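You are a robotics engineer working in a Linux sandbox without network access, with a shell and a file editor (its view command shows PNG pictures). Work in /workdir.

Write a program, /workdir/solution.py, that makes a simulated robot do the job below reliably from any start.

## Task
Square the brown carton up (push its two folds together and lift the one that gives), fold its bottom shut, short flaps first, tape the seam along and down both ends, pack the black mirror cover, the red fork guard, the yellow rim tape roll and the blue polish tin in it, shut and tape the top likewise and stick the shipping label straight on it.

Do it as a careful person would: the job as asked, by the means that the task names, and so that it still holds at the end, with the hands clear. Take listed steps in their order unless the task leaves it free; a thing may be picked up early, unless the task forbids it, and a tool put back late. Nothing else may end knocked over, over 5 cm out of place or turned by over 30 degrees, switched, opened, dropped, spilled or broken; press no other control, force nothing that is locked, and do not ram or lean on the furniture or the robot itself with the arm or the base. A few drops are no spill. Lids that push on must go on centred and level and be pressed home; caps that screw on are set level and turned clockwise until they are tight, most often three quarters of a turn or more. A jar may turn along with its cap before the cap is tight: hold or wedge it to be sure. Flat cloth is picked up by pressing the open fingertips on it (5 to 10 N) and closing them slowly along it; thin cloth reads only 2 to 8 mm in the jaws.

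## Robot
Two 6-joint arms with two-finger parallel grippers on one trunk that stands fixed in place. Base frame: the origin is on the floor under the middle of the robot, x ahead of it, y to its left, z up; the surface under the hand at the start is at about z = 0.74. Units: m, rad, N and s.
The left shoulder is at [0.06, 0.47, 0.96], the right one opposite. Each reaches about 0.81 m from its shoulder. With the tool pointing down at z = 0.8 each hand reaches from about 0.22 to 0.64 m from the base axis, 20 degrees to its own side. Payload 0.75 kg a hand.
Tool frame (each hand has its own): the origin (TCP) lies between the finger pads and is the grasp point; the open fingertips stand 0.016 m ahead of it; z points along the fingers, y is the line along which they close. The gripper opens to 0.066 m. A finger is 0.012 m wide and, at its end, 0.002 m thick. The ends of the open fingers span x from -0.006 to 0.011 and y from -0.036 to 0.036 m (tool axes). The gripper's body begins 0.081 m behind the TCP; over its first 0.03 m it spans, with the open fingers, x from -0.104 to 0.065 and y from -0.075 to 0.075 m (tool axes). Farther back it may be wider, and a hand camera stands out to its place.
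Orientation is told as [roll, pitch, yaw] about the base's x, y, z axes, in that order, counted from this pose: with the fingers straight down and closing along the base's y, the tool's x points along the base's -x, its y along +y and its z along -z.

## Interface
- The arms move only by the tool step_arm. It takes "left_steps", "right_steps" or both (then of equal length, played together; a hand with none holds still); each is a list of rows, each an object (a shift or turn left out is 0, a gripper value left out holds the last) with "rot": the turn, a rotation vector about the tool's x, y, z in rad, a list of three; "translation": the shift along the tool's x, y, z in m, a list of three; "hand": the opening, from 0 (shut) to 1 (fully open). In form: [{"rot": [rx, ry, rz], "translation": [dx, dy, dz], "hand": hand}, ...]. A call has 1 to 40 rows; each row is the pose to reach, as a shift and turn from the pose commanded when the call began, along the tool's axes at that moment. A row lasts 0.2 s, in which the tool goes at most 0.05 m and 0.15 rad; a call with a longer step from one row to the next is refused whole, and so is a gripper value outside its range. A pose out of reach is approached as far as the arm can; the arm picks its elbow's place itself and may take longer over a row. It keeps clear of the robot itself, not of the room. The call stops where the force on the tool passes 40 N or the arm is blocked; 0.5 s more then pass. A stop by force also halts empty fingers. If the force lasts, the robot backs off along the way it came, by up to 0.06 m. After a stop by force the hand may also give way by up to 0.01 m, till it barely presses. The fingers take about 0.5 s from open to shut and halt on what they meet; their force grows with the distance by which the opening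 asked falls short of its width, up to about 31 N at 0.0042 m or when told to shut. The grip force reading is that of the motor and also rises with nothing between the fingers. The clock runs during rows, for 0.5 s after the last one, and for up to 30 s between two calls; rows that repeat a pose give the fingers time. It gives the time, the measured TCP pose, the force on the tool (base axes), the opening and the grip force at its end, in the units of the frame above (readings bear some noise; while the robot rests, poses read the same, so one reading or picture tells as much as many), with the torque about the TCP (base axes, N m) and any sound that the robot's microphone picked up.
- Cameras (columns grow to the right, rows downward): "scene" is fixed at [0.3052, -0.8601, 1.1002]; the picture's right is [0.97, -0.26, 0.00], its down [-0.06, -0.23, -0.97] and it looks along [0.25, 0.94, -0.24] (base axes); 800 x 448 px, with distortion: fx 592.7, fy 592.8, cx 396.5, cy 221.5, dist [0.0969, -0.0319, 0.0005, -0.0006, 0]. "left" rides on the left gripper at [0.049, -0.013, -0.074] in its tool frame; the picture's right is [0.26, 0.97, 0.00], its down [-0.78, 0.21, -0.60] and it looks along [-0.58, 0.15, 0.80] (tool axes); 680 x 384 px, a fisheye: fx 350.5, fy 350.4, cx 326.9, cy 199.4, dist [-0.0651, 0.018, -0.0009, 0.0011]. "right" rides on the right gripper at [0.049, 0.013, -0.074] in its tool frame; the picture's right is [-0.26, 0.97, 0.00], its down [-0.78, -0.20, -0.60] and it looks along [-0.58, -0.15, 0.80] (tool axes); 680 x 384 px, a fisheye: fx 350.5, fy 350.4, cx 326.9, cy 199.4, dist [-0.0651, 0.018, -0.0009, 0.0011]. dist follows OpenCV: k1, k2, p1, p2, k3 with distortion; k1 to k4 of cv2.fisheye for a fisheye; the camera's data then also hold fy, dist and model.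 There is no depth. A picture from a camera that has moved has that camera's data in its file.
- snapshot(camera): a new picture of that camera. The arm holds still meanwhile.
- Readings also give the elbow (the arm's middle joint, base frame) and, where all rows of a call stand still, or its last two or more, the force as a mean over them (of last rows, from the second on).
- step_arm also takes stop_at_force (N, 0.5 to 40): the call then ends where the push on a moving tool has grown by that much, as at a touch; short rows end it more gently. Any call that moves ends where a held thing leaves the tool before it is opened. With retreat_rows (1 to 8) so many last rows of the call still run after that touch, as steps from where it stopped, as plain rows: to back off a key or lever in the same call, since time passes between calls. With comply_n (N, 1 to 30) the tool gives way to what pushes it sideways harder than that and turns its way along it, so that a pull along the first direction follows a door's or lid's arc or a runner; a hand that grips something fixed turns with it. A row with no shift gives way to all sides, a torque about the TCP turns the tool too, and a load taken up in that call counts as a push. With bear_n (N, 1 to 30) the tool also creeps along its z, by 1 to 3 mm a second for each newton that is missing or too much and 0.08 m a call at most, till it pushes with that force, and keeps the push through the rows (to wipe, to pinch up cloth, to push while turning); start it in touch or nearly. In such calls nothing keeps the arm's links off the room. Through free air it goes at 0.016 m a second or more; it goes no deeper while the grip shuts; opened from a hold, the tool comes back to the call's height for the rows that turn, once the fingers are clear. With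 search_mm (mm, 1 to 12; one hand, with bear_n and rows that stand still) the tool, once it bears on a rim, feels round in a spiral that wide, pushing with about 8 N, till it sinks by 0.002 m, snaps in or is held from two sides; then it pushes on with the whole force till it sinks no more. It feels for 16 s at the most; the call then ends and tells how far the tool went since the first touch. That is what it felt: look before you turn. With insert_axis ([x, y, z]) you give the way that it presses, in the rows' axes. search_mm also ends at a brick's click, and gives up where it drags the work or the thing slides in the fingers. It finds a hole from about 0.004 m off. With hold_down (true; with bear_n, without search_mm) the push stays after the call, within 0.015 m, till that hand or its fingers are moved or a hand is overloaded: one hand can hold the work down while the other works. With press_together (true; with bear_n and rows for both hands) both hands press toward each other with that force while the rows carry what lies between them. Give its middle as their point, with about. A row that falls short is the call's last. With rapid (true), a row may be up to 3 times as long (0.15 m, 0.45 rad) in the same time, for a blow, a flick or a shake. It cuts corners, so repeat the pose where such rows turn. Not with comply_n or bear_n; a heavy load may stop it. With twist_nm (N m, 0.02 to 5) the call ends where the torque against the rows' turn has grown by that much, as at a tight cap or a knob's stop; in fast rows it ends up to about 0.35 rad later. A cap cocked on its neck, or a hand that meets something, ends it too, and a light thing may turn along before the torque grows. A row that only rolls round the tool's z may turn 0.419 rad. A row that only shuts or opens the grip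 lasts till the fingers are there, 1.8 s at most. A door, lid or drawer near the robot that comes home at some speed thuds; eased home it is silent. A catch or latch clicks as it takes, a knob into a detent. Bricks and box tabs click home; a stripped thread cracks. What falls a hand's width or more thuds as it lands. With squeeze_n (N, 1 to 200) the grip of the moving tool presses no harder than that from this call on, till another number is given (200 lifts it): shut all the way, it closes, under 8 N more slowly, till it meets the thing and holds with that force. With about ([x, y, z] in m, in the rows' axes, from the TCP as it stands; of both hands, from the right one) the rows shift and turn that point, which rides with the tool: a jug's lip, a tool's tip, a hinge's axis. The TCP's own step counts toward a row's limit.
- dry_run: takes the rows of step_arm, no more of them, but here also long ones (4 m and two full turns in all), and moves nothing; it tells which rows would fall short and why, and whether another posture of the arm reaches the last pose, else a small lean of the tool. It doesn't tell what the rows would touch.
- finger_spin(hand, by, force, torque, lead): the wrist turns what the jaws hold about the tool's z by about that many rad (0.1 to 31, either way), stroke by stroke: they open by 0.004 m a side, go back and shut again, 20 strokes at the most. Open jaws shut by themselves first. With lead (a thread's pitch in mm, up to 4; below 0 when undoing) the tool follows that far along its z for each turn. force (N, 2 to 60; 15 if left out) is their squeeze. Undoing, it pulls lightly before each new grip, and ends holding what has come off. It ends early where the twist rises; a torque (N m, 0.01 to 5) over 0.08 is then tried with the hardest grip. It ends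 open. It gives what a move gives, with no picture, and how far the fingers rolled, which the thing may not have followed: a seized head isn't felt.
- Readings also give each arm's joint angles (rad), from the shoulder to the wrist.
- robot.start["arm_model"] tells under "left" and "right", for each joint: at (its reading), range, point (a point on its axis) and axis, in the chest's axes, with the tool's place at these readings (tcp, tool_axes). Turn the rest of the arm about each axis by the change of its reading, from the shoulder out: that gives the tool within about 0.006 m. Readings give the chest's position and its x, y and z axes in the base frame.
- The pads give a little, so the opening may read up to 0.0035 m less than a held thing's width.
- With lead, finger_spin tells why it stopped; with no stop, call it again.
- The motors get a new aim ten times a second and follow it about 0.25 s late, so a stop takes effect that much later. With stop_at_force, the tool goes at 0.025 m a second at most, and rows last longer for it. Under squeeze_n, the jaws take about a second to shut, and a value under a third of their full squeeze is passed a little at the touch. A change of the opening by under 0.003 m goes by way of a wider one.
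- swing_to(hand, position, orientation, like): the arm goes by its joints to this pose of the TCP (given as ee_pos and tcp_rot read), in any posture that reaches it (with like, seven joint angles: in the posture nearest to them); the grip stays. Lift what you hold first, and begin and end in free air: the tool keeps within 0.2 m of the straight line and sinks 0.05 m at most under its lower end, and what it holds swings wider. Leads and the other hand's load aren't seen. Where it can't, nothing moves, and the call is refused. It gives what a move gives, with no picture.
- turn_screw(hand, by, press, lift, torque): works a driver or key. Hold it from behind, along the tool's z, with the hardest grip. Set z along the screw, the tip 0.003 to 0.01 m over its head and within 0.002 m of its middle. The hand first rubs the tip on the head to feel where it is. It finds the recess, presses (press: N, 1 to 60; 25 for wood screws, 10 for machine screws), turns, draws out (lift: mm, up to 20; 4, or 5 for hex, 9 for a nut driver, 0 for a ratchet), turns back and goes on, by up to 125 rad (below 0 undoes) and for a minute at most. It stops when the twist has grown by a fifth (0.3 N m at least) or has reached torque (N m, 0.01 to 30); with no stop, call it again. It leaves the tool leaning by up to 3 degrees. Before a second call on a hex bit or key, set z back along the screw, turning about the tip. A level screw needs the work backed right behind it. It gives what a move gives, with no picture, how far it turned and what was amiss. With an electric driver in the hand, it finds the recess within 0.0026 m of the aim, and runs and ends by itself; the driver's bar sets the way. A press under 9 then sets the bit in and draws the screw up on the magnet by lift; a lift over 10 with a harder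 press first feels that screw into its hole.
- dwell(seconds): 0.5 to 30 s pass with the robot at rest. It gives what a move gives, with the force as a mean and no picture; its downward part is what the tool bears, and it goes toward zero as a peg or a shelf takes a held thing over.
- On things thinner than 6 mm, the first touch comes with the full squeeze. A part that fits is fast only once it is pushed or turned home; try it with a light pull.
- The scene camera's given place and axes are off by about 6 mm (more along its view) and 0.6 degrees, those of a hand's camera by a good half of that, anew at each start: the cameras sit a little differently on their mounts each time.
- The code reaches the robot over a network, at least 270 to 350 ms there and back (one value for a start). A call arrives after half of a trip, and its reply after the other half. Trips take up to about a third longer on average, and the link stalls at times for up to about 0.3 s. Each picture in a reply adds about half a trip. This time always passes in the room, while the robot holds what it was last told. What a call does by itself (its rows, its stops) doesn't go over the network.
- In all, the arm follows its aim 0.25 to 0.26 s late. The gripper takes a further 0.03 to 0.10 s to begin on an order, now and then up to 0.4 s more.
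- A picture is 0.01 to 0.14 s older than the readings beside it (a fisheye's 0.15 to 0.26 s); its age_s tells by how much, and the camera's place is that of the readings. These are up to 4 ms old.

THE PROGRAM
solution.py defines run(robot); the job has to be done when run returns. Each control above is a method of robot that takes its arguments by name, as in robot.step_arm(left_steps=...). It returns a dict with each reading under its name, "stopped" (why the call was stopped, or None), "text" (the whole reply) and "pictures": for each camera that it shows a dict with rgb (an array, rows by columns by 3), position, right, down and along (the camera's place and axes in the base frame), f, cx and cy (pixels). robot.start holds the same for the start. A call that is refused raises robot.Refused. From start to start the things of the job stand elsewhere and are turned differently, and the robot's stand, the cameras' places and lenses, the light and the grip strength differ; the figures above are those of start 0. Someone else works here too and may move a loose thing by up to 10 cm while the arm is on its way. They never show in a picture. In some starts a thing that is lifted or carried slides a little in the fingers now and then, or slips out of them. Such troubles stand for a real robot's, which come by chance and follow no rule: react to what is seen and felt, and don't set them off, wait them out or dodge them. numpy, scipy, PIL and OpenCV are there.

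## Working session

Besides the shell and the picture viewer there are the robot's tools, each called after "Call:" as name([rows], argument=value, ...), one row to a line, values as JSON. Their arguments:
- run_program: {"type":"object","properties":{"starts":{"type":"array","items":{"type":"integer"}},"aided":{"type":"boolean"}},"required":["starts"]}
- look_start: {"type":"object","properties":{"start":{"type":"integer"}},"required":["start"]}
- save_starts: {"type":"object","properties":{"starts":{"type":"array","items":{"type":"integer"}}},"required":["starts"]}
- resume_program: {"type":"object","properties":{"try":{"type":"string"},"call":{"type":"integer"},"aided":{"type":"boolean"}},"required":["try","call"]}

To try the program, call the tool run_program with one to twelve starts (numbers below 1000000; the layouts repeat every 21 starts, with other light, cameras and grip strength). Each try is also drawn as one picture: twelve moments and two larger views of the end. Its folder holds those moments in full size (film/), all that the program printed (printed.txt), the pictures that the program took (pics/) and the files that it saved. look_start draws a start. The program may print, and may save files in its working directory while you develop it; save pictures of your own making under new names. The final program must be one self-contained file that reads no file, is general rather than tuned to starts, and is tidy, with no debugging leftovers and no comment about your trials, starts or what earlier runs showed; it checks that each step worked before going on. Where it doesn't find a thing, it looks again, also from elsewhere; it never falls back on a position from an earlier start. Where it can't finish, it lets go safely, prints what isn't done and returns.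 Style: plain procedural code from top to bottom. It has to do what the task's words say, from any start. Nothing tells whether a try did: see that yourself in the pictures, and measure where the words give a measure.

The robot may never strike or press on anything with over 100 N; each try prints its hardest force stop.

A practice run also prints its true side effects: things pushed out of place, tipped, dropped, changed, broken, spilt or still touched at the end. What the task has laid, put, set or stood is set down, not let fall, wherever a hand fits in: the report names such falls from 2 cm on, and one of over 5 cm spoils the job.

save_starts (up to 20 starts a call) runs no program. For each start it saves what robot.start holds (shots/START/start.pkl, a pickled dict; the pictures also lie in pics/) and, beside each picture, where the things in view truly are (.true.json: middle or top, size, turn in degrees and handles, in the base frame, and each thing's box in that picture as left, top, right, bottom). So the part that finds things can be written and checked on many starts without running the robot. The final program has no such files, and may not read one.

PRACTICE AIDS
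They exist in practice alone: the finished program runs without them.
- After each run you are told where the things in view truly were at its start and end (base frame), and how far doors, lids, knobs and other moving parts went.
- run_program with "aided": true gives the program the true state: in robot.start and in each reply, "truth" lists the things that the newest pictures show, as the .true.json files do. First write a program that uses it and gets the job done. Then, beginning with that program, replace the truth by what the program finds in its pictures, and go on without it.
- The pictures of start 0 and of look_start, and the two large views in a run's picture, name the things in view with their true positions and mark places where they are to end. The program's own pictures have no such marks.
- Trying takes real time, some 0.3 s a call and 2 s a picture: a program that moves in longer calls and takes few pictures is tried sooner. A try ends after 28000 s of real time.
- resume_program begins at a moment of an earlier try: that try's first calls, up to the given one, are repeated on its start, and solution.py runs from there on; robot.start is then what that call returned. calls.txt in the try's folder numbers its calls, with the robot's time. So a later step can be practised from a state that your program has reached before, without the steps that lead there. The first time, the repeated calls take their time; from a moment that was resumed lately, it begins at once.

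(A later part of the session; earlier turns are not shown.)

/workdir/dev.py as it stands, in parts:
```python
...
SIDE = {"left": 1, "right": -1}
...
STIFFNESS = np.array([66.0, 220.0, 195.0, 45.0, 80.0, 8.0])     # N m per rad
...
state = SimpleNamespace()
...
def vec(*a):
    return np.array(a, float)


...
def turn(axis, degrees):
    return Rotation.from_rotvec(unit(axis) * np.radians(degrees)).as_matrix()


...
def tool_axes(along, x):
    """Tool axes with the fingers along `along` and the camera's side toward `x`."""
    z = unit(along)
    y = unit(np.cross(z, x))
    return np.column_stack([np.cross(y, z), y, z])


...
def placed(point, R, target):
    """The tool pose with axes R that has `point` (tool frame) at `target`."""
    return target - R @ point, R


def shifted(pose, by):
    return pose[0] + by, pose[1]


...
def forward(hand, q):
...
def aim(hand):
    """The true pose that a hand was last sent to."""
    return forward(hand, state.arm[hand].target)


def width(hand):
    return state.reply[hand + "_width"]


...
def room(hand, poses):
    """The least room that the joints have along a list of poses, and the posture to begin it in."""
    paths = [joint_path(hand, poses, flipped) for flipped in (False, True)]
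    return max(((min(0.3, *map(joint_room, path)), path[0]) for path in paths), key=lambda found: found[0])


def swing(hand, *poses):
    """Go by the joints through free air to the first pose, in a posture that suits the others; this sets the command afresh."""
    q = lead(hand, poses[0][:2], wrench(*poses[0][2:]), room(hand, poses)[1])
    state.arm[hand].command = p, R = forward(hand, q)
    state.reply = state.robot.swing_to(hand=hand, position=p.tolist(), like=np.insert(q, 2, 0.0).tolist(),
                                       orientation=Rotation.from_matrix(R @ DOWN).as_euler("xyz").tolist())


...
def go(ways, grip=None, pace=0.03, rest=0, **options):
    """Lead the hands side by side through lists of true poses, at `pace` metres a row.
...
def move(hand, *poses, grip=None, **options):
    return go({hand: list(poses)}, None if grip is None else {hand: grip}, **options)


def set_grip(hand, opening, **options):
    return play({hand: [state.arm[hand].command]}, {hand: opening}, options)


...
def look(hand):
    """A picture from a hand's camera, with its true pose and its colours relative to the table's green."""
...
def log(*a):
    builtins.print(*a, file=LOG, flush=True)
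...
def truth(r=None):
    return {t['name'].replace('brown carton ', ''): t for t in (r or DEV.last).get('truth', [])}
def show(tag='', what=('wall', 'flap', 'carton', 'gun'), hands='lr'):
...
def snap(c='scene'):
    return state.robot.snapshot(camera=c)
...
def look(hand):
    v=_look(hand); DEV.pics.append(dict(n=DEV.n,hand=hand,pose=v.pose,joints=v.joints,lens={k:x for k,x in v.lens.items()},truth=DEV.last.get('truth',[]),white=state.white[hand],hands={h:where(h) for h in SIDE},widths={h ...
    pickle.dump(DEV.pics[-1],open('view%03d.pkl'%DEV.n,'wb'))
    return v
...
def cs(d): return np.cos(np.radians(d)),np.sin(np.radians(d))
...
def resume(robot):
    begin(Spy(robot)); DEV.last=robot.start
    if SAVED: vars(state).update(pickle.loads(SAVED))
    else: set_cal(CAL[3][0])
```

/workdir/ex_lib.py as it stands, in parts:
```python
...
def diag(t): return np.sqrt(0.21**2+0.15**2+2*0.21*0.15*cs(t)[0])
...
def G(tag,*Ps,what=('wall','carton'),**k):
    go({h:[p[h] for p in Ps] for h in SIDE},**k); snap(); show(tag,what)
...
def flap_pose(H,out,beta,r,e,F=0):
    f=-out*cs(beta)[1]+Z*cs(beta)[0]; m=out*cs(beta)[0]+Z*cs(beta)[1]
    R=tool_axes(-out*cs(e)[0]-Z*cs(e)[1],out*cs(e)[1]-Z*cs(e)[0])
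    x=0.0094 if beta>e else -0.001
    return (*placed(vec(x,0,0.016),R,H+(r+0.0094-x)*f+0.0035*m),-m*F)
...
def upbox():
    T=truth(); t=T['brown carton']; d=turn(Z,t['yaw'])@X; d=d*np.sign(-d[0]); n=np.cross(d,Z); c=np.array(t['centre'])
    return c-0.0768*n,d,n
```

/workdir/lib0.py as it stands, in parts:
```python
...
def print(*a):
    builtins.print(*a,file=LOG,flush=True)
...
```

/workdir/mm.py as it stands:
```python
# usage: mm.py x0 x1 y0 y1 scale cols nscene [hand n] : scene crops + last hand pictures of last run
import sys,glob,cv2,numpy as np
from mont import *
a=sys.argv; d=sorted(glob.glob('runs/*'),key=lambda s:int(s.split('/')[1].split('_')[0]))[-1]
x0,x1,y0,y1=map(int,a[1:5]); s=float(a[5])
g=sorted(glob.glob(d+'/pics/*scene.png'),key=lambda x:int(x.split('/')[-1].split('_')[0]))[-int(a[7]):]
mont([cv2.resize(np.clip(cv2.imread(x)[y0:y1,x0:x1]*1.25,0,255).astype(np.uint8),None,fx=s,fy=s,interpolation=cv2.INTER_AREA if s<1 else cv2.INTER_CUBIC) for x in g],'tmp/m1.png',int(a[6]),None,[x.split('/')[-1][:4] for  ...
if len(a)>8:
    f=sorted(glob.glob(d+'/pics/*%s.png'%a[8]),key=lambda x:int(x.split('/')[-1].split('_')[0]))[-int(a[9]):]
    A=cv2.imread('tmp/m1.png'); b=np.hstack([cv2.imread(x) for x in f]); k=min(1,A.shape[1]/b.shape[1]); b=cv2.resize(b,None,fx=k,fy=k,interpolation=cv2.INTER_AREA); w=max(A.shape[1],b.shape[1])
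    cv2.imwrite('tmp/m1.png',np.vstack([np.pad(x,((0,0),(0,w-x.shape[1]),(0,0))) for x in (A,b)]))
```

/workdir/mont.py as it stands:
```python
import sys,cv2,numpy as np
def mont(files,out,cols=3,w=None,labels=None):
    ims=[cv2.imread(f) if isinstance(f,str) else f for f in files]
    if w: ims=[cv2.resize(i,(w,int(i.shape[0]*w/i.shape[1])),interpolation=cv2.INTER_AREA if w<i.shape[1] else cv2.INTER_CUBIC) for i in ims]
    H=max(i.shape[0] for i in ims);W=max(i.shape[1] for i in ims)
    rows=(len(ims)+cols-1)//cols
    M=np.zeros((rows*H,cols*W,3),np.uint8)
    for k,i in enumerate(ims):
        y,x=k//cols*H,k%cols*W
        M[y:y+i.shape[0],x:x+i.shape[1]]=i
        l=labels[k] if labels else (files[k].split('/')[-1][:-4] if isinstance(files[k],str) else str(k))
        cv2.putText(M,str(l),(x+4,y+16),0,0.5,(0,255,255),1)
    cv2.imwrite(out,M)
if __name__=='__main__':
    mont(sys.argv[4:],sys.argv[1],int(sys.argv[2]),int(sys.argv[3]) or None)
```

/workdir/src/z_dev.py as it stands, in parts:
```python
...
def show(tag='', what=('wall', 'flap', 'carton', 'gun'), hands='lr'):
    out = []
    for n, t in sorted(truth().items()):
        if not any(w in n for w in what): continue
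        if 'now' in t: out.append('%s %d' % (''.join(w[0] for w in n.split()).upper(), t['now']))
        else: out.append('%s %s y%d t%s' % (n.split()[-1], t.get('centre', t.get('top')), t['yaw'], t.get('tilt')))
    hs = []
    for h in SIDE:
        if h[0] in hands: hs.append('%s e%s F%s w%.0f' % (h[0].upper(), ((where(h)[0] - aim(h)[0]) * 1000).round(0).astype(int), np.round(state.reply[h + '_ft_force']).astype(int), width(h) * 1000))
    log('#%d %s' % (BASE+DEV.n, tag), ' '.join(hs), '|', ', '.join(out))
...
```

View /workdir/tmp/m1.png

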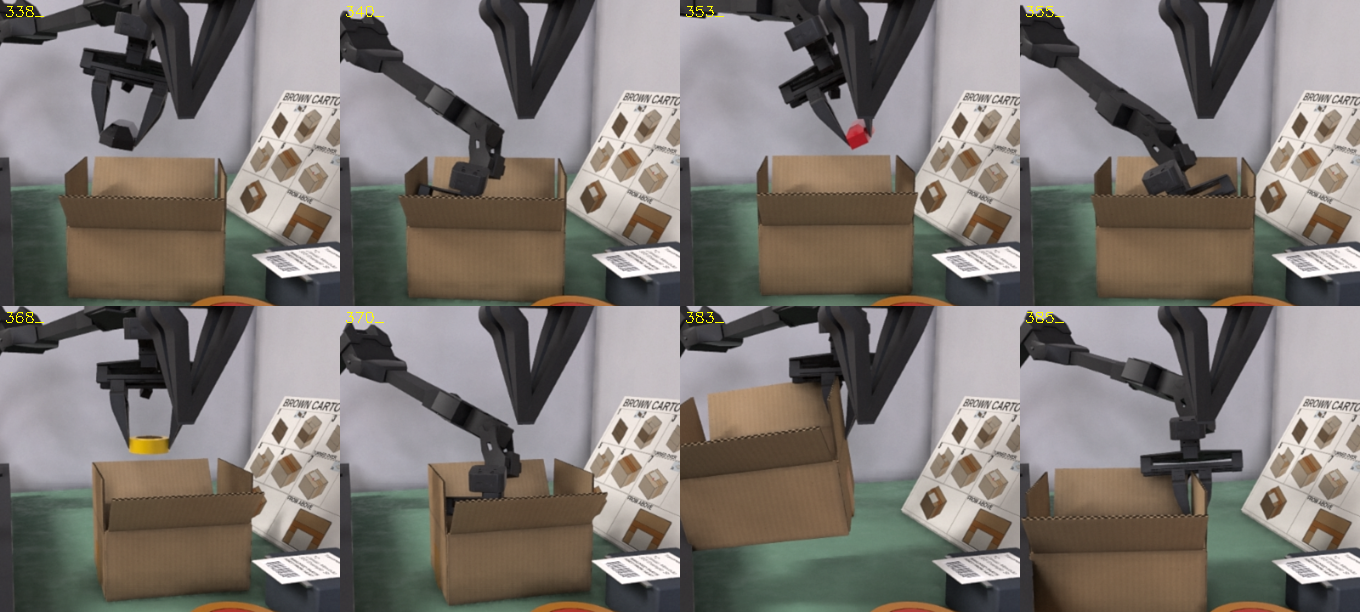

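View /workdir/tmp/m2.png

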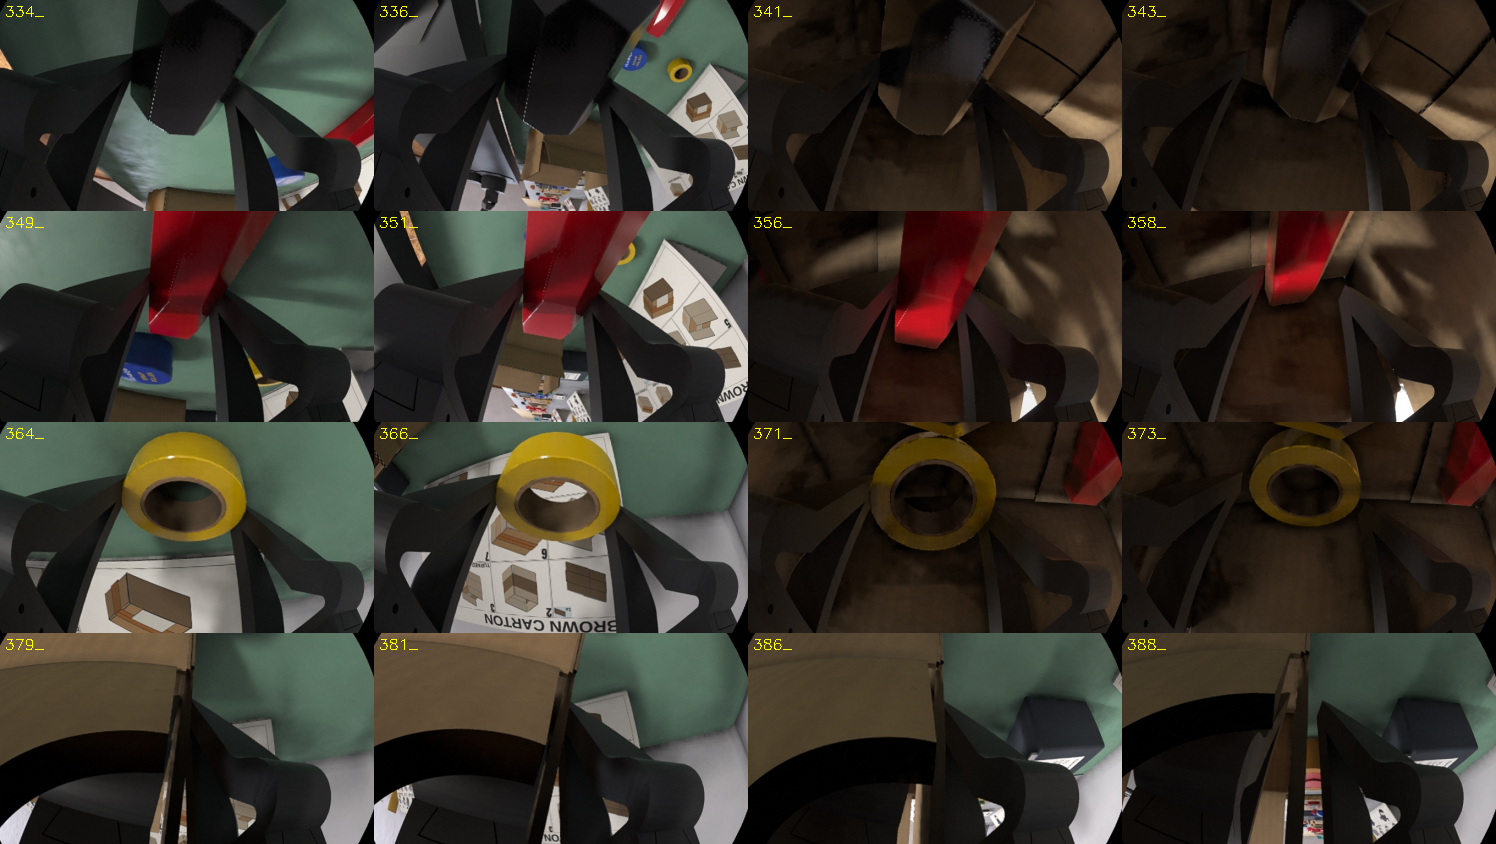

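```bash
cd /workdir; for r in 025 027; do echo == $r; sed -n '/^def run/,$p' runs/${r}_start3/solution.py | cut -c1-260; cut -c1-200 runs/${r}_start3/log.txt; done
```

```text
== 025
def run(robot):
    begin(Spy(robot)); DEV.last=robot.start; set_cal(CAL[3][0])
    c,u=box(); log(c,u)
    go({h:[shifted(aim(h),s*0.03*Y),shifted(aim(h),s*0.06*Y+0.15*Z)] for h,s in SIDE.items()})
    def P(b,r=0.048,F=1,up=0*Z): return {h:flap_pose(c+s*u*0.105+0.047*Z+up,s*u,b,r,np.interp(b,[0,115,140],[45,50,63]),F*np.interp(b,[0,140],[0.5,3])) for h,s in SIDE.items()}
    for h in SIDE: swing(h,P(-30,0.06,up=0.05*Z,F=0)[h],P(0)[h],P(130)[h])
    W=('bottom flap','wall','carton')
    G('near',P(-15,F=0),grip={'left':0,'right':0},what=W)
    G('30',P(0),P(15),P(30),pace=0.01,what=W)
    G('90',P(45),P(60),P(75),P(90),pace=0.01,what=W)
    for hold in (0.5,30,60):
        G('140',*[P(b) for b in np.linspace(90,140,5)],pace=0.01,what=W,rest=1)
        for _ in range(int(np.ceil(hold/30))): robot.dwell(seconds=min(30,hold))
        snap(); show('held',W)
        G('back',*[P(b,F=0) for b in np.linspace(130,60,6)],pace=0.01,what=W,rest=1)
    go({h:[shifted(aim(h),s*0.06*u+0.08*Z)] for h,s in SIDE.items()}); robot.dwell(seconds=30); snap(); show('up',W); look('left'); look('right'); show('',W)
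[0.354 0.026 0.866] [0.616 0.788 0.   ]
#5 near L e[-1 -1 -4] F[3 0 2] w0 R e[-1  1  3] F[0 1 2] w0 | BBF 0, BW 84, carton [0.289, 0.067, 0.866] y-128 t90, leaflet [0.744, 0.13, 0.873] y-90 t0, FBF 0, LBF 0, LW 95, RBF 0, RW 95
#7 30 L e[10 10 -4] F[8 1 2] w0 R e[-1 -1  0] F[-6 -7  1] w0 | BBF 0, BW 89, carton [0.292, 0.069, 0.866] y-129 t90, leaflet [0.744, 0.13, 0.873] y-90 t0, FBF 0, LBF 19, LW 90, RBF 28, RW 90
#9 90 L e[7 7 0] F[2 3 6] w0 R e[-1  1  2] F[-3 -4  4] w0 | BBF 0, BW 89, carton [0.292, 0.069, 0.866] y-129 t90, FBF 0, LBF 87, LW 90, RBF 85, RW 90
#11 140 L e[ 2  2 -4] F[ 0 -3 -1] w0 R e[-1  0  0] F[-1 -3  2] w0 | BBF 0, BW 89, carton [0.292, 0.069, 0.866] y-129 t90, FBF 0, LBF 141, LW 90, RBF 137, RW 90
#12 held L e[ 2  2 -4] F[ 0 -3 -1] w0 R e[-1  0  0] F[-1 -3  2] w0 | BBF 0, BW 89, carton [0.292, 0.069, 0.866] y-129 t90, FBF 0, LBF 141, LW 90, RBF 137, RW 90
#14 back L e[ 0  0 -6] F[ 0 -1 -3] w0 R e[ 1  0 -1] F[ 3  5 -2] w0 | BBF 0, BW 90, carton [0.292, 0.069, 0.866] y-128 t90, FBF 0, LBF 80, LW 89, RBF 78, RW 89
#16 140 L e[ 2  2 -6] F[ 0 -2 -1] w0 R e[ 0  0 -1] F[-2 -3  2] w0 | BBF 0, BW 90, carton [0.292, 0.069, 0.866] y-128 t90, FBF 0, LBF 142, LW 89, RBF 138, RW 89
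#17 held L e[ 2  2 -6] F[ 0 -2 -1] w0 R e[ 0  0 -1] F[-2 -3  2] w0 | BBF 0, BW 90, carton [0.293, 0.069, 0.866] y-128 t90, FBF 0, LBF 138, LW 89, RBF 136, RW 89
#19 back L e[ 0 -1 -6] F[ 0  0 -4] w0 R e[ 1  1 -1] F[ 3  4 -1] w0 | BBF -1, BW 90, carton [0.293, 0.068, 0.866] y-128 t90, FBF 0, LBF 85, LW 89, RBF 82, RW 89
#21 140 L e[ 3  4 -5] F[-3  0 -2] w0 R e[-3 11 24] F[-5 -7 18] w0 | BBF -1, BW 91, carton [0.297, 0.078, 0.866] y-128 t90, FBF -2, LBF 137, LW 88, RBF 110, RW 88
#22 held L e[ 3  4 -5] F[-3  0 -2] w0 R e[-3 11 24] F[-5 -7 18] w0 | BBF -1, BW 92, carton [0.299, 0.08, 0.866] y-129 t90, FBF -2, LBF 131, LW 87, RBF 110, RW 87
#24 back L e[ 0  0 -6] F[ 2 -1 -3] w0 R e[ 1  1 -1] F[ 4  6 -1] w0 | BBF -1, BW 92, carton [0.299, 0.08, 0.866] y-128 t90, FBF 0, LBF 85, LW 87, RBF 82, RW 87
#26 up L e[ 1  2 -2] F[-5  4 -2] w0 R e[1 1 2] F[3 4 0] w0 | BBF -1, BW 92, carton [0.299, 0.08, 0.866] y-128 t90, leaflet [0.744, 0.13, 0.873] y-90 t0, FBF 0, LBF 85, LW 87, RBF 82, RW 87
#28  L e[ 1  2 -2] F[-5  4 -2] w0 R e[1 1 2] F[3 4 0] w0 | BBF -1, BW 92, carton [0.299, 0.08, 0.866] y-128 t90, FBF 0, LBF 85, LW 87, RBF 82, RW 87
== 027
def run(robot):
    begin(Spy(robot)); DEV.last=robot.start; set_cal(CAL[3][0])
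    c0=vec(0.357,0.029,0.866); c1=vec(0.36,-0.03,0.866)
    W=('bottom flap','wall','carton')
    def P(t,up=0):
        n=turn(Z,141-71*t)@X; c=c0+(c1-c0)*t
        return c+n*0.077+(0.105+up)*Z,tool_axes(-Z,np.cross(Z,n))
    for h in SIDE: move(h,shifted(aim(h),0.04*Z+SIDE[h]*0.05*Y))
    move('right',shifted(aim('right'),-0.15*Y))
    log(room('left',[P(0,0.08),P(0),P(1)]))
    swing('left',P(0,0.08),P(0),P(1))
    move('left',P(0),grip=1); snap(); show('down',W)
    set_grip('left',0); snap(); show('grip',W)
    move('left',*[P(t,0.002) for t in (0.25,0.5,0.75,1)],pace=0.012); snap(); show('turned',W)
    set_grip('left',1); move('left',P(1,0.08)); snap(); show('up',W)
    c,u=box(); n=turn(Z,90)@u; n=n*np.sign(n[1]); log(c,heading(n))
    def P(b,r=0.05,F=1,up=0*Z): return {h:flap_pose(c+s*n*0.075+0.051*Z+up,s*n,b,r,45,F*np.interp(b,[0,90],[0.5,3])) for h,s in SIDE.items()}
    for h in SIDE: swing(h,P(-30,0.06,up=0.07*Z,F=0)[h],P(0)[h],P(90)[h])
    G('near',P(-15,F=0),what=W)
    G('15',P(0),P(15),pace=0.008,what=W)
    for b in (30,45,60,75,90):
        G(str(b),P(b),pace=0.008,what=W,rest=1)
    look('left'); look('right')
    robot.dwell(seconds=30)
    G('back',*[P(b,F=0) for b in (75,60,45,30)],pace=0.01,what=W)
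    go({h:[shifted(aim(h),s*0.03*n+0.08*Z)] for h,s in SIDE.items()}); snap(); show('up',W); look('left'); look('right'); show('',W)
(0.3, array([ 1.027,  0.355,  1.115, -0.   ,  1.671,  1.917]))
#6 down L e[0 1 1] F[ 0 -1  1] w66 R e[ 0  0 10] F[2 3 1] w0 | BBF -1, BW 92, carton [0.297, 0.075, 0.866] y-128 t90, FBF 0, LBF 81, LW 87, RBF 86, RW 87
#8 grip L e[ 0  1 -2] F[ 1 -3  4] w2 R e[0 0 9] F[3 3 1] w0 | BBF -1, BW 92, carton [0.296, 0.076, 0.866] y-129 t90, FBF 0, LBF 81, LW 87, RBF 86, RW 87
#10 turned L e[ 1  2 -2] F[-7  8 -2] w2 R e[0 0 9] F[1 1 1] w0 | BBF -1, BW 92, carton [0.386, 0.041, 0.869] y160 t91, FBF 0, LBF 81, LW 87, RBF 86, RW 87
#13 up L e[ 1  2 -2] F[-3  5  0] w66 R e[0 0 8] F[1 2 1] w0 | BBF -1, BW 92, carton [0.386, 0.042, 0.866] y160 t90, FBF 0, LBF 81, LW 87, RBF 86, RW 87
[ 0.356 -0.029  0.866] 69.44395478041652
#17 near L e[0 0 0] F[ 1 -1  2] w66 R e[0 1 2] F[1 1 2] w0 | BBF -1, BW 92, carton [0.386, 0.042, 0.866] y160 t90, FBF 0, LBF 81, LW 87, RBF 86, RW 87
#19 15 L e[4 5 0] F[-6  8  1] w66 R e[ 4 -4  0] F[-4 -9  0] w0 | BBF 12, BW 91, carton [0.387, 0.037, 0.866] y159 t90, FBF 9, LBF 81, LW 88, RBF 86, RW 88
#21 30 L e[8 9 3] F[-6 13  5] w66 R e[ 6 -7  1] F[ -4 -13   2] w0 | BBF 26, BW 90, carton [0.388, 0.036, 0.866] y159 t90, FBF 19, LBF 82, LW 89, RBF 86, RW 89
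#23 45 L e[8 6 3] F[-2  8  3] w66 R e[10 -7  2] F[ -2 -10   1] w0 | BBF 40, BW 90, carton [0.389, 0.037, 0.866] y160 t90, FBF 37, LBF 85, LW 89, RBF 86, RW 89
#25 60 L e[8 5 4] F[-1  8  6] w66 R e[10 -6  2] F[-3 -8  4] w0 | BBF 54, BW 90, carton [0.389, 0.037, 0.866] y160 t90, FBF 51, LBF 87, LW 89, RBF 87, RW 89
#27 75 L e[8 4 3] F[2 2 7] w66 R e[10 -5  3] F[-2 -7  6] w0 | BBF 68, BW 90, carton [0.389, 0.037, 0.866] y160 t90, FBF 68, LBF 88, LW 89, RBF 88, RW 89
#29 90 L e[7 3 3] F[ 4 -1  7] w66 R e[ 9 -4  5] F[4 0 7] w0 | BBF 82, BW 90, carton [0.389, 0.038, 0.866] y160 t90, FBF 84, LBF 89, LW 89, RBF 89, RW 89
#33 back L e[ 1  0 -6] F[ 6 -6  0] w66 R e[0 1 0] F[ 4  4 -1] w0 | BBF 51, BW 91, carton [0.385, 0.038, 0.866] y160 t90, FBF 52, LBF 87, LW 89, RBF 87, RW 89
#35 up L e[ 1  0 -5] F[ 0  0 -3] w66 R e[0 1 0] F[-1  0 -4] w0 | BBF 51, BW 91, carton [0.385, 0.038, 0.866] y160 t90, FBF 52, LBF 87, LW 89, RBF 87, RW 89
#37  L e[ 1  0 -5] F[ 0  0 -3] w66 R e[0 1 0] F[-1  0 -4] w0 | BBF 51, BW 91, carton [0.385, 0.038, 0.866] y160 t90, FBF 52, LBF 87, LW 89, RBF 87, RW 89
```

```bash
cd /workdir; cat >> ex_lib.py <<'E'
def lean_axes(x,lean): return tool_axes(-x*cs(lean)[1]-Z*cs(lean)[0],x)
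def high(P,z=1.0): return (vec(P[0][0],P[0][1],z),P[1])
def side_pose(s,H,out,n,beta,r,F=0):
    f=-out*cs(beta)[1]+Z*cs(beta)[0]; m=out*cs(beta)[0]+Z*cs(beta)[1]
    R=turn(np.cross(Z,out),np.interp(beta,[0,90,140],[28,12,0]))@lean_axes(s*n,25)
    return (*placed(vec(0.0094,0.002*np.sign(R[:,1]@-out),0.016),R,H+r*f+0.0035*m),-m*F)
E
cat > exp.py <<'E'
def run(robot):
    resume(robot)
    T=truth(); c=vec(0.3725,-0.015,0); d=turn(Z,159)@X; n=np.cross(d,Z)
    GD={'cover':(vec(0.309,0.455,0),81),'guard':(vec(0.476,0.427,0),81),'roll':(vec(0.571,0.298,0),150),'tin':(vec(0.444,0.308,0),140)}
    for name,off,u,roll,z,wd in (('cover',0.012,0.042,12,0.781,0.049),('guard',0.024,-0.06,-25,0.779,0.042),('roll',0,-0.01,0,0.778,0.056),('tin',0,-0.01,0,0.793,0.056)):
        p,yaw=GD[name]; x=turn(Z,yaw)@X; R=lean_axes(x,20); at=(p-x*off+0.762*Z,R)
        Rp=turn(n,roll)@lean_axes(n,20)
        q=c+u*d-0.025*n+z*Z; q0=q-0.25*u*d
        P=[high(at,0.98),at,high(at,0.98),high((q0,Rp),0.98),(q0+0.01*Z,Rp),(q,Rp)]
        swing('left',*P); W=(name,)
        move('left',shifted(at,0.04*Z),grip=1); move('left',at,pace=0.01,rest=1)
        set_grip('left',0,squeeze_n=15)
        move('left',P[2],P[3]); snap(); show('over',W+('carton',),'l')
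        move('left',P[4],P[5],pace=0.015,rest=1); snap(); look('left'); show('in',W+('carton',),'l')
        set_grip('left',min(1,(width('left')+0.012)/0.066),squeeze_n=200); look('left'); show('open',W,'l')
        move('left',(q0+0.02*Z,Rp),P[3],pace=0.02); snap(); show('out',('carton',),'l')
    move('left',(c+0.01*n+0.98*Z,lean_axes(n,-20)),grip=1,rest=1); look('left'); show('end',('cover','guard','roll','tin','carton','top flap'),'l')
    snap(); c,d,n=upbox(); c[2]=0.8415
    def P(b,r=0.048,F=1,up=0*Z):
        F*=np.interp(b,[0,140],[0.5,3])
        return {'left':flap_pose(c+d*0.105+0.025*n+up,d,b,r,np.interp(b,[0,115,140],[45,50,63]),F),'right':side_pose(-1,c-d*0.105+0.025*n+up,-d,n,b,r,F)}
    for h in SIDE:
        log(room(h,[P(-30,0.06,up=0.1*Z,F=0)[h],P(0)[h],P(145)[h]])[0]); swing(h,P(-30,0.06,up=0.1*Z,F=0)[h],P(0)[h],P(145)[h])
    W=('top flap','carton')
    G('near',P(-20,F=0),grip={'left':0,'right':0},what=W)
    G('30',P(0),P(15),P(30),pace=0.01,what=W)
    G('90',P(45),P(60),P(75),P(90),pace=0.01,what=W)
    G('145',*[P(b) for b in np.linspace(90,145,5)],pace=0.01,what=W,rest=1)
    robot.dwell(seconds=30)
    G('back',*[P(b,F=0) for b in np.linspace(130,60,6)],pace=0.01,what=W,rest=1)
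    go({h:[shifted(aim(h),0.1*Z)] for h,s in SIDE.items()}); snap(); show('up',W)
E
./mk 042 280
```

```text
(no output)
```

Call:
resume_program(try="042_start3", call=280, aided=true)

```text
start 3: the program ran to its end; ended at 685 s after 70 calls; force stops 0; side effects: none; picture: runs/044_start3/film.png
truly, at the start (base frame, m): brown carton middle [0.38, 0.145, 0.742], turned -90.0 degrees; black mirror cover middle [0.309, 0.455, 0.755], turned -99.0 degrees; brown carton inside top [0.335, 0.145, 0.818], turned -90.0 degrees; red fork guard middle [0.476, 0.427, 0.753], turned 81.0 degrees; yellow rim tape roll middle [0.571, 0.298, 0.75], turned 113.0 degrees; blue polish tin middle [0.444, 0.308, 0.754], turned 96.0 degrees; shipping label middle [0.535, -0.185, 0.815], turned -90.0 degrees; brown carton back bottom flap middle [0.291, -0.005, 0.751], turned to 0.0 degrees (shut 90.0, open 0.0); brown carton right bottom flap middle [0.295, -0.035, 0.744], turned to -0.0 degrees (shut 90.0, open 0.0); brown carton back wall middle [0.38, -0.005, 0.751], turned to 178.0 degrees (shut 90.0, open 0.0); brown carton right wall middle [0.38, -0.035, 0.744], turned to 2.0 degrees (shut 90.0, open 0.0); brown carton front bottom flap middle [0.291, 0.145, 0.742], turned to 0.0 degrees (shut 90.0, open 0.0); brown carton left bottom flap middle [0.295, 0.175, 0.748], turned to 0.0 degrees (shut 90.0, open 0.0); brown carton back top flap middle [0.469, -0.005, 0.751], turned to 0.0 degrees (shut 90.0, open 0.0); brown carton right top flap middle [0.465, -0.035, 0.744], turned to -0.0 degrees (shut 90.0, open 0.0); brown carton left wall middle [0.38, 0.175, 0.748], turned to 2.0 degrees (shut 90.0, open 0.0)
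truly, at the end (base frame, m): brown carton middle [0.345, 0.074, 0.792], turned -19.0 degrees; black mirror cover middle [0.265, 0.007, 0.762], turned -112.0 degrees; brown carton inside top [0.32, 0.002, 0.748], turned -19.0 degrees; red fork guard middle [0.382, -0.023, 0.76], turned 72.0 degrees; yellow rim tape roll middle [0.317, -0.029, 0.755], turned 33.0 degrees; blue polish tin middle [0.313, -0.031, 0.779], turned 26.0 degrees; shipping label middle [0.535, -0.185, 0.815], turned -90.0 degrees; brown carton right top flap middle [0.413, -0.03, 0.876], turned to 16.2 degrees (shut 90.0, open 0.0); brown carton front top flap middle [0.351, 0.094, 0.875], turned to -33.2 degrees (shut 90.0, open 0.0); brown carton left top flap middle [0.252, 0.025, 0.857], turned to 62.5 degrees (shut 90.0, open 0.0); brown carton back top flap middle [0.29, -0.097, 0.871], turned to -42.3 degrees (shut 90.0, open 0.0); brown carton right wall middle [0.423, -0.033, 0.792], turned to 88.8 degrees (shut 90.0, open 0.0); brown carton left wall middle [0.22, 0.035, 0.792], turned to 88.8 degrees (shut 90.0, open 0.0); brown carton back wall middle [0.298, -0.072, 0.792], turned to 91.2 degrees (shut 90.0, open 0.0); brown carton right bottom flap middle [0.386, -0.022, 0.745], turned to 89.8 degrees (shut 90.0, open 0.0); brown carton front bottom flap middle [0.332, 0.038, 0.742], turned to 90.1 degrees (shut 90.0, open 0.0)
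truly, parts that move: brown carton back bottom flap turns from 90 (shut) to 0 (open) degrees: 0 at the start, 0 to 90.1 on the way, 90.1 at the end; brown carton right bottom flap turns from 90 (shut) to 0 (open) degrees: -0 at the start, -0 to 89.9 on the way, 89.8 at the end; brown carton back wall turns from 90 (shut) to 0 (open) degrees: 178 at the start, 91.1 to 178 on the way, 91.2 at the end; brown carton right wall turns from 90 (shut) to 0 (open) degrees: 2 at the start, 2 to 88.9 on the way, 88.8 at the end; brown carton front bottom flap turns from 90 (shut) to 0 (open) degrees: 0 at the start, 0 to 90.2 on the way, 90.1 at the end; brown carton left bottom flap turns from 90 (shut) to 0 (open) degrees: 0 at the start, 0 to 89.9 on the way, 89.8 at the end; brown carton back top flap turns from 90 (shut) to 0 (open) degrees: 0 at the start, -42.5 to 0 on the way, -42.3 at the end; brown carton right top flap turns from 90 (shut) to 0 (open) degrees: -0 at the start, -0 to 32.5 on the way, 16.2 at the end
```

```bash
cd /workdir; sed -i 's/if not any(w in n for w in what): continue/if not any(w in n for w in what) or "leaflet" in n: continue/' src/z_dev.py; cut -c1-230 runs/044_start3/log.txt | sed 's/leaflet \[[^]]*\] y-90 t0//'; python3 mm.py 200 600 20 380 0.85 3 6 left 2
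```

```text
#286 over L e[-1  0 -1] F[-6  8 -2] w48 | cover [0.335, -0.015, 0.974] y-111 t12, carton [0.4, 0.057, 0.792] y-21 t90
#289 in L e[-2  2 -6] F[ 6 -7 -1] w48 | cover [0.324, -0.01, 0.77] y-111 t12, carton [0.4, 0.057, 0.792] y-21 t90
#291 open L e[-2  1 -7] F[ 5 -7 -2] w60 | cover [0.322, -0.009, 0.762] y-111 t0
#293 out L e[ 1  1 -1] F[-7  8 -2] w60 | carton [0.399, 0.058, 0.792] y-21 t90
#299 over L e[-1 -1  1] F[-4  7 -2] w30 | carton [0.399, 0.058, 0.792] y-21 t90, guard [0.414, -0.034, 0.974] y69 t25
#302 in L e[1 0 0] F[-5  6  1] w30 | carton [0.399, 0.058, 0.792] y-21 t90, guard [0.429, -0.039, 0.774] y69 t25
#304 open L e[1 0 0] F[-4  4  1] w42 | guard [0.433, -0.041, 0.76] y70 t0
#306 out L e[-1 -1 -6] F[ 0  0 -2] w42 | carton [0.399, 0.058, 0.792] y-21 t90
#312 over L e[-3 -2  0] F[-6  9 -3] w55 | carton [0.399, 0.058, 0.792] y-21 t90, roll [0.365, -0.045, 0.969] y31 t1
#315 in L e[-1 -1  0] F[-5  7  1] w55 | carton [0.399, 0.058, 0.792] y-21 t90, roll [0.369, -0.045, 0.768] y30 t1
#317 open L e[ 0 -2  0] F[ 0 -1  0] w66 | roll [0.368, -0.045, 0.755] y31 t4
#319 out L e[-1  0  0] F[-7  9 -2] w66 | carton [0.399, 0.058, 0.792] y-21 t90
#325 over L e[-2 -1 -1] F[-7  9 -4] w53 | tin [0.366, -0.046, 0.974] y25 t1, carton [0.399, 0.058, 0.792] y-21 t90
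#328 in L e[-2 -1 -1] F[-5  6  0] w53 | tin [0.368, -0.047, 0.787] y25 t1, carton [0.399, 0.058, 0.792] y-21 t90
#330 open L e[-1 -1 -1] F[-3  3  0] w65 | tin [0.365, -0.046, 0.779] y24 t4
#332 out L e[-1  0  0] F[-7  9 -2] w65 | carton [0.399, 0.058, 0.792] y-21 t90
#334 end L e[-1  0 -2] F[0 2 1] w65 | BTF -42, cover [0.318, -0.007, 0.762] y-114 t0, tin [0.365, -0.046, 0.779] y24 t4, carton [0.399, 0.058, 0.792] y-21 t90, FTF -33, LTF 0, guard [0.433, -0.041, 0.76] y70 t0, RTF 0, roll [0.369
0.3
-0.13420751668647973
#339 near L e[ 1 -1 -1] F[0 0 2] w0 R e[ 0 -1  0] F[-7 -6  0] w0 | BTF -42, carton [0.399, 0.058, 0.792] y-21 t90, FTF -33, LTF 0, RTF 0
#341 30 L e[-4 -1  0] F[-6  6  3] w0 R e[ 13 -12  -6] F[14  6  0] w0 | BTF -42, carton [0.396, 0.056, 0.792] y-19 t90, FTF -33, LTF 25, RTF 10
#343 90 L e[-4 -2  0] F[-2  4  3] w0 R e[ 16 -11   3] F[8 1 3] w0 | carton [0.356, 0.07, 0.792] y-18 t90, FTF -33, LTF 78, RTF 19
#345 145 L e[9 0 4] F[6 0 2] w0 R e[-2  9 23] F[-10  -4  21] w0 | carton [0.352, 0.076, 0.792] y-17 t90, FTF -34, LTF 103, RTF 30
#347 back L e[ 0  1 -4] F[ 2 -5 -2] w0 R e[0 0 0] F[-8 -6  0] w0 | BTF -42, carton [0.345, 0.074, 0.792] y-19 t90, FTF -33, LTF 62, RTF 16
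#349 up L e[ 0 -1 -3] F[ 1 -1 -2] w0 R e[ 0  0 -9] F[ 0  1 -3] w0 | BTF -42, carton [0.345, 0.074, 0.792] y-19 t90, FTF -33, LTF 62, RTF 16
```

View /workdir/tmp/m1.png

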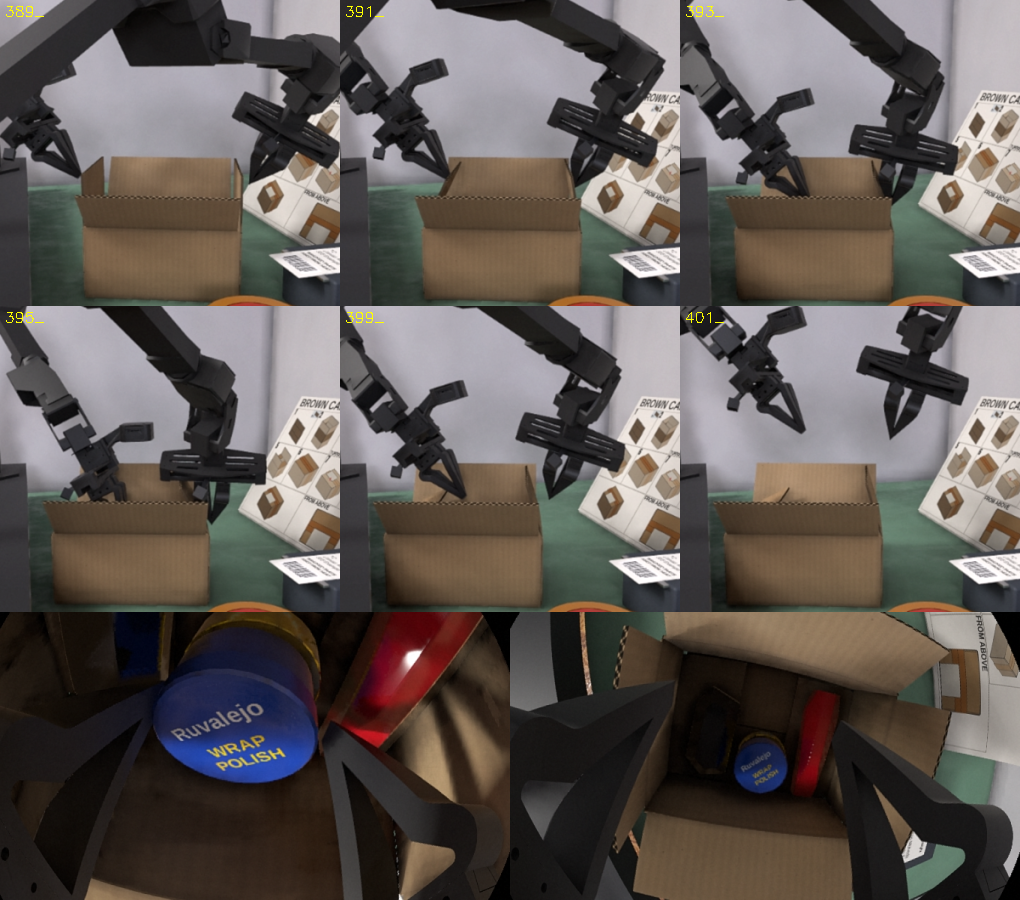

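```bash
cd /workdir; cat >> src/z_dev.py <<'E'
def compliance(hand,q=None):
    q=state.arm[hand].target if q is None else q
    p=forward(hand,q)[0]; J=np.array([forward(hand,q+1e-5*e)[0]-p for e in np.eye(6)]).T/1e-5
    return J@np.diag(1/STIFFNESS)@J.T
E
./mk; cat > t15.py <<'E'
from dev import *
import pickle
for run,n,hand,e in (('044',341,'right',(13,-12,-6)),('044',341,'left',(-4,-1,0)),('044',343,'left',(-4,-2,0))):
    vars(state).update(pickle.load(open('runs/%s_start3/state_%d.pkl'%(run,n),'rb')))
    C=compliance(hand); a=state.arm[hand]
    print(hand,a.target,'ff',a.push[:3],'extra',-np.linalg.solve(C,np.array(e)/1e3)); w,v=np.linalg.eigh(C); print(w*1e3,v.T)
E
python3 t15.py
```

```text
right [ 0.661  0.848  0.876 -2.567 -1.259  2.55 ] ff [-0.837  0.321 -0.518] extra [-3.534  0.198  2.809]
[0.489 2.639 6.169] [[ 0.62   0.714 -0.326]
 [ 0.265  0.201  0.943]
 [-0.739  0.671  0.065]]
left [ 1.295  0.321  1.881 -1.02   0.707  1.66 ] ff [ 0.837 -0.321 -0.518] extra [ 2.375 -1.887 -1.227]
[0.373 2.18  4.05 ] [[-0.473  0.733  0.49 ]
 [ 0.304 -0.386  0.871]
 [-0.827 -0.561  0.04 ]]
left [ 1.224  0.452  1.806 -1.013  0.626  1.631] ff [ 0.    -0.    -2.107] extra [ 1.616 -0.563 -0.61 ]
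[0.354 2.316 4.408] [[-0.485  0.705  0.517]
 [ 0.341 -0.392  0.854]
 [-0.805 -0.591  0.05 ]]
```

```bash
cd /workdir; cp exp.py exp_pack.py; cat > exp.py <<'E'
def run(robot):
    resume(robot)
    c,d,n=upbox(); c[2]=0.8415
    def P(b,r=0.048,F=1,up=0*Z):
        F*=np.interp(b,[0,25,140],[1,3,3])
        return {'left':flap_pose(c+d*0.105+0.02*n+up,d,b,r,np.interp(b,[0,115,140],[45,50,63]),F),'right':side_pose(-1,c-d*0.105+0.02*n+up,-d,n,b,r+np.interp(b,[45,90],[0.012,0.006]),F)}
    for h in SIDE:
        L=[P(-15,0.055,up=0.05*Z,F=0)[h],P(0)[h],P(145)[h]]; log(room(h,L)[0]); swing(h,*L)
    W=('top flap','carton')
    G('near',P(-12,F=0),grip={'left':0,'right':0},what=W)
    G('30',P(0),P(15),P(30),pace=0.01,what=W)
    G('60',P(45),P(60),pace=0.01,what=W)
    G('90',P(75),P(90),pace=0.01,what=W)
    G('145',*[P(b) for b in np.linspace(90,145,5)],pace=0.01,what=W,rest=1)
    robot.dwell(seconds=30)
    G('back',*[P(b,F=0) for b in np.linspace(130,60,6)],pace=0.01,what=W,rest=1)
    go({h:[shifted(aim(h),0.1*Z)] for h,s in SIDE.items()}); snap(); show('up',W)
    c,d,n=upbox(); c[2]=0.8455
    def P(b,r=0.05,F=1,up=0*Z,out=0): return {h:flap_pose(c+s*n*(0.075+out)+up,s*n,b,r,45,F*np.interp(b,[-40,0,90],[1,4,4])) for h,s in SIDE.items()}
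    for h in SIDE: swing(h,P(-55,0.055,up=0.12*Z,F=0,out=0.05)[h],P(0)[h],P(90)[h])
    G('near',P(-55,0.055,F=0,out=0.05),P(-55,F=0),what=W)
    G('0',P(-40),P(-20),P(0),pace=0.01,what=W)
    G('30',P(15),P(30),pace=0.008,what=W)
    G('90',P(45),P(60),P(75),P(90),pace=0.008,what=W,rest=1)
    robot.dwell(seconds=30)
    G('back',*[P(b,F=0) for b in (75,60,45,30)],pace=0.01,what=W)
    go({h:[shifted(aim(h),s*0.03*n+0.08*Z)] for h,s in SIDE.items()}); snap(); show('up',W)
E
./mk 044 335
```

```text
(no output)
```

Call:
resume_program(try="044_start3", call=335, aided=true)

```text
start 3: the program ran to its end; ended at 742 s after 32 calls; force stops 0; side effects: none; picture: runs/045_start3/film.png
truly, at the start (base frame, m): brown carton middle [0.38, 0.145, 0.742], turned -90.0 degrees; black mirror cover middle [0.309, 0.455, 0.755], turned -99.0 degrees; brown carton inside top [0.335, 0.145, 0.818], turned -90.0 degrees; red fork guard middle [0.476, 0.427, 0.753], turned 81.0 degrees; yellow rim tape roll middle [0.571, 0.298, 0.75], turned 113.0 degrees; blue polish tin middle [0.444, 0.308, 0.754], turned 96.0 degrees; shipping label middle [0.535, -0.185, 0.815], turned -90.0 degrees; brown carton back bottom flap middle [0.291, -0.005, 0.751], turned to 0.0 degrees (shut 90.0, open 0.0); brown carton right bottom flap middle [0.295, -0.035, 0.744], turned to -0.0 degrees (shut 90.0, open 0.0); brown carton back wall middle [0.38, -0.005, 0.751], turned to 178.0 degrees (shut 90.0, open 0.0); brown carton right wall middle [0.38, -0.035, 0.744], turned to 2.0 degrees (shut 90.0, open 0.0); brown carton front bottom flap middle [0.291, 0.145, 0.742], turned to 0.0 degrees (shut 90.0, open 0.0); brown carton left bottom flap middle [0.295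, 0.175, 0.748], turned to 0.0 degrees (shut 90.0, open 0.0); brown carton back top flap middle [0.469, -0.005, 0.751], turned to 0.0 degrees (shut 90.0, open 0.0); brown carton right top flap middle [0.465, -0.035, 0.744], turned to -0.0 degrees (shut 90.0, open 0.0); brown carton left wall middle [0.38, 0.175, 0.748], turned to 2.0 degrees (shut 90.0, open 0.0)
truly, at the end (base frame, m): brown carton middle [0.393, 0.049, 0.792], turned -20.0 degrees; black mirror cover middle [0.313, -0.017, 0.762], turned -113.0 degrees; red fork guard middle [0.428, -0.049, 0.76], turned 71.0 degrees; yellow rim tape roll middle [0.363, -0.054, 0.755], turned 31.0 degrees; blue polish tin middle [0.359, -0.055, 0.779], turned 25.0 degrees; shipping label middle [0.535, -0.185, 0.815], turned -90.0 degrees; brown carton front top flap middle [0.382, 0.021, 0.866], turned to 52.3 degrees (shut 90.0, open 0.0); brown carton back top flap middle [0.354, -0.069, 0.867], turned to 51.0 degrees (shut 90.0, open 0.0); brown carton left top flap middle [0.304, 0.0, 0.841], turned to 88.0 degrees (shut 90.0, open 0.0); brown carton right top flap middle [0.433, -0.047, 0.839], turned to 89.5 degrees (shut 90.0, open 0.0); brown carton back wall middle [0.344, -0.097, 0.792], turned to 91.2 degrees (shut 90.0, open 0.0); brown carton right wall middle [0.469, -0.06, 0.792], turned to 88.8 degrees (shut 90.0, open 0.0); brown carton left wall middle [0.267, 0.012, 0.792], turned to 88.8 degrees (shut 90.0, open 0.0); brown carton front bottom flap middle [0.38, 0.013, 0.742], turned to 90.0 degrees (shut 90.0, open 0.0); brown carton back bottom flap middle [0.357, -0.061, 0.742], turned to 90.0 degrees (shut 90.0, open 0.0); red tape gun middle [0.368, -0.277, 0.769], turned 8.0 degrees
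truly, parts that move: brown carton back bottom flap turns from 90 (shut) to 0 (open) degrees: 0 at the start, 0 to 90 on the way, 90 at the end; brown carton right bottom flap turns from 90 (shut) to 0 (open) degrees: -0 at the start, -0 to -0 on the way, -0 at the end; brown carton back wall turns from 90 (shut) to 0 (open) degrees: 178 at the start, 91.1 to 178 on the way, 91.2 at the end; brown carton right wall turns from 90 (shut) to 0 (open) degrees: 2 at the start, 2 to 88.9 on the way, 88.8 at the end; brown carton front bottom flap turns from 90 (shut) to 0 (open) degrees: 0 at the start, 0 to 90.2 on the way, 90 at the end; brown carton left bottom flap turns from 90 (shut) to 0 (open) degrees: 0 at the start, 0 to 0 on the way, 0 at the end; brown carton back top flap turns from 90 (shut) to 0 (open) degrees: 0 at the start, -42.5 to 86.8 on the way, 51 at the end; brown carton right top flap turns from 90 (shut) to 0 (open) degrees: -0 at the start, -0 to 147.6 on the way, 89.5 at the end
```

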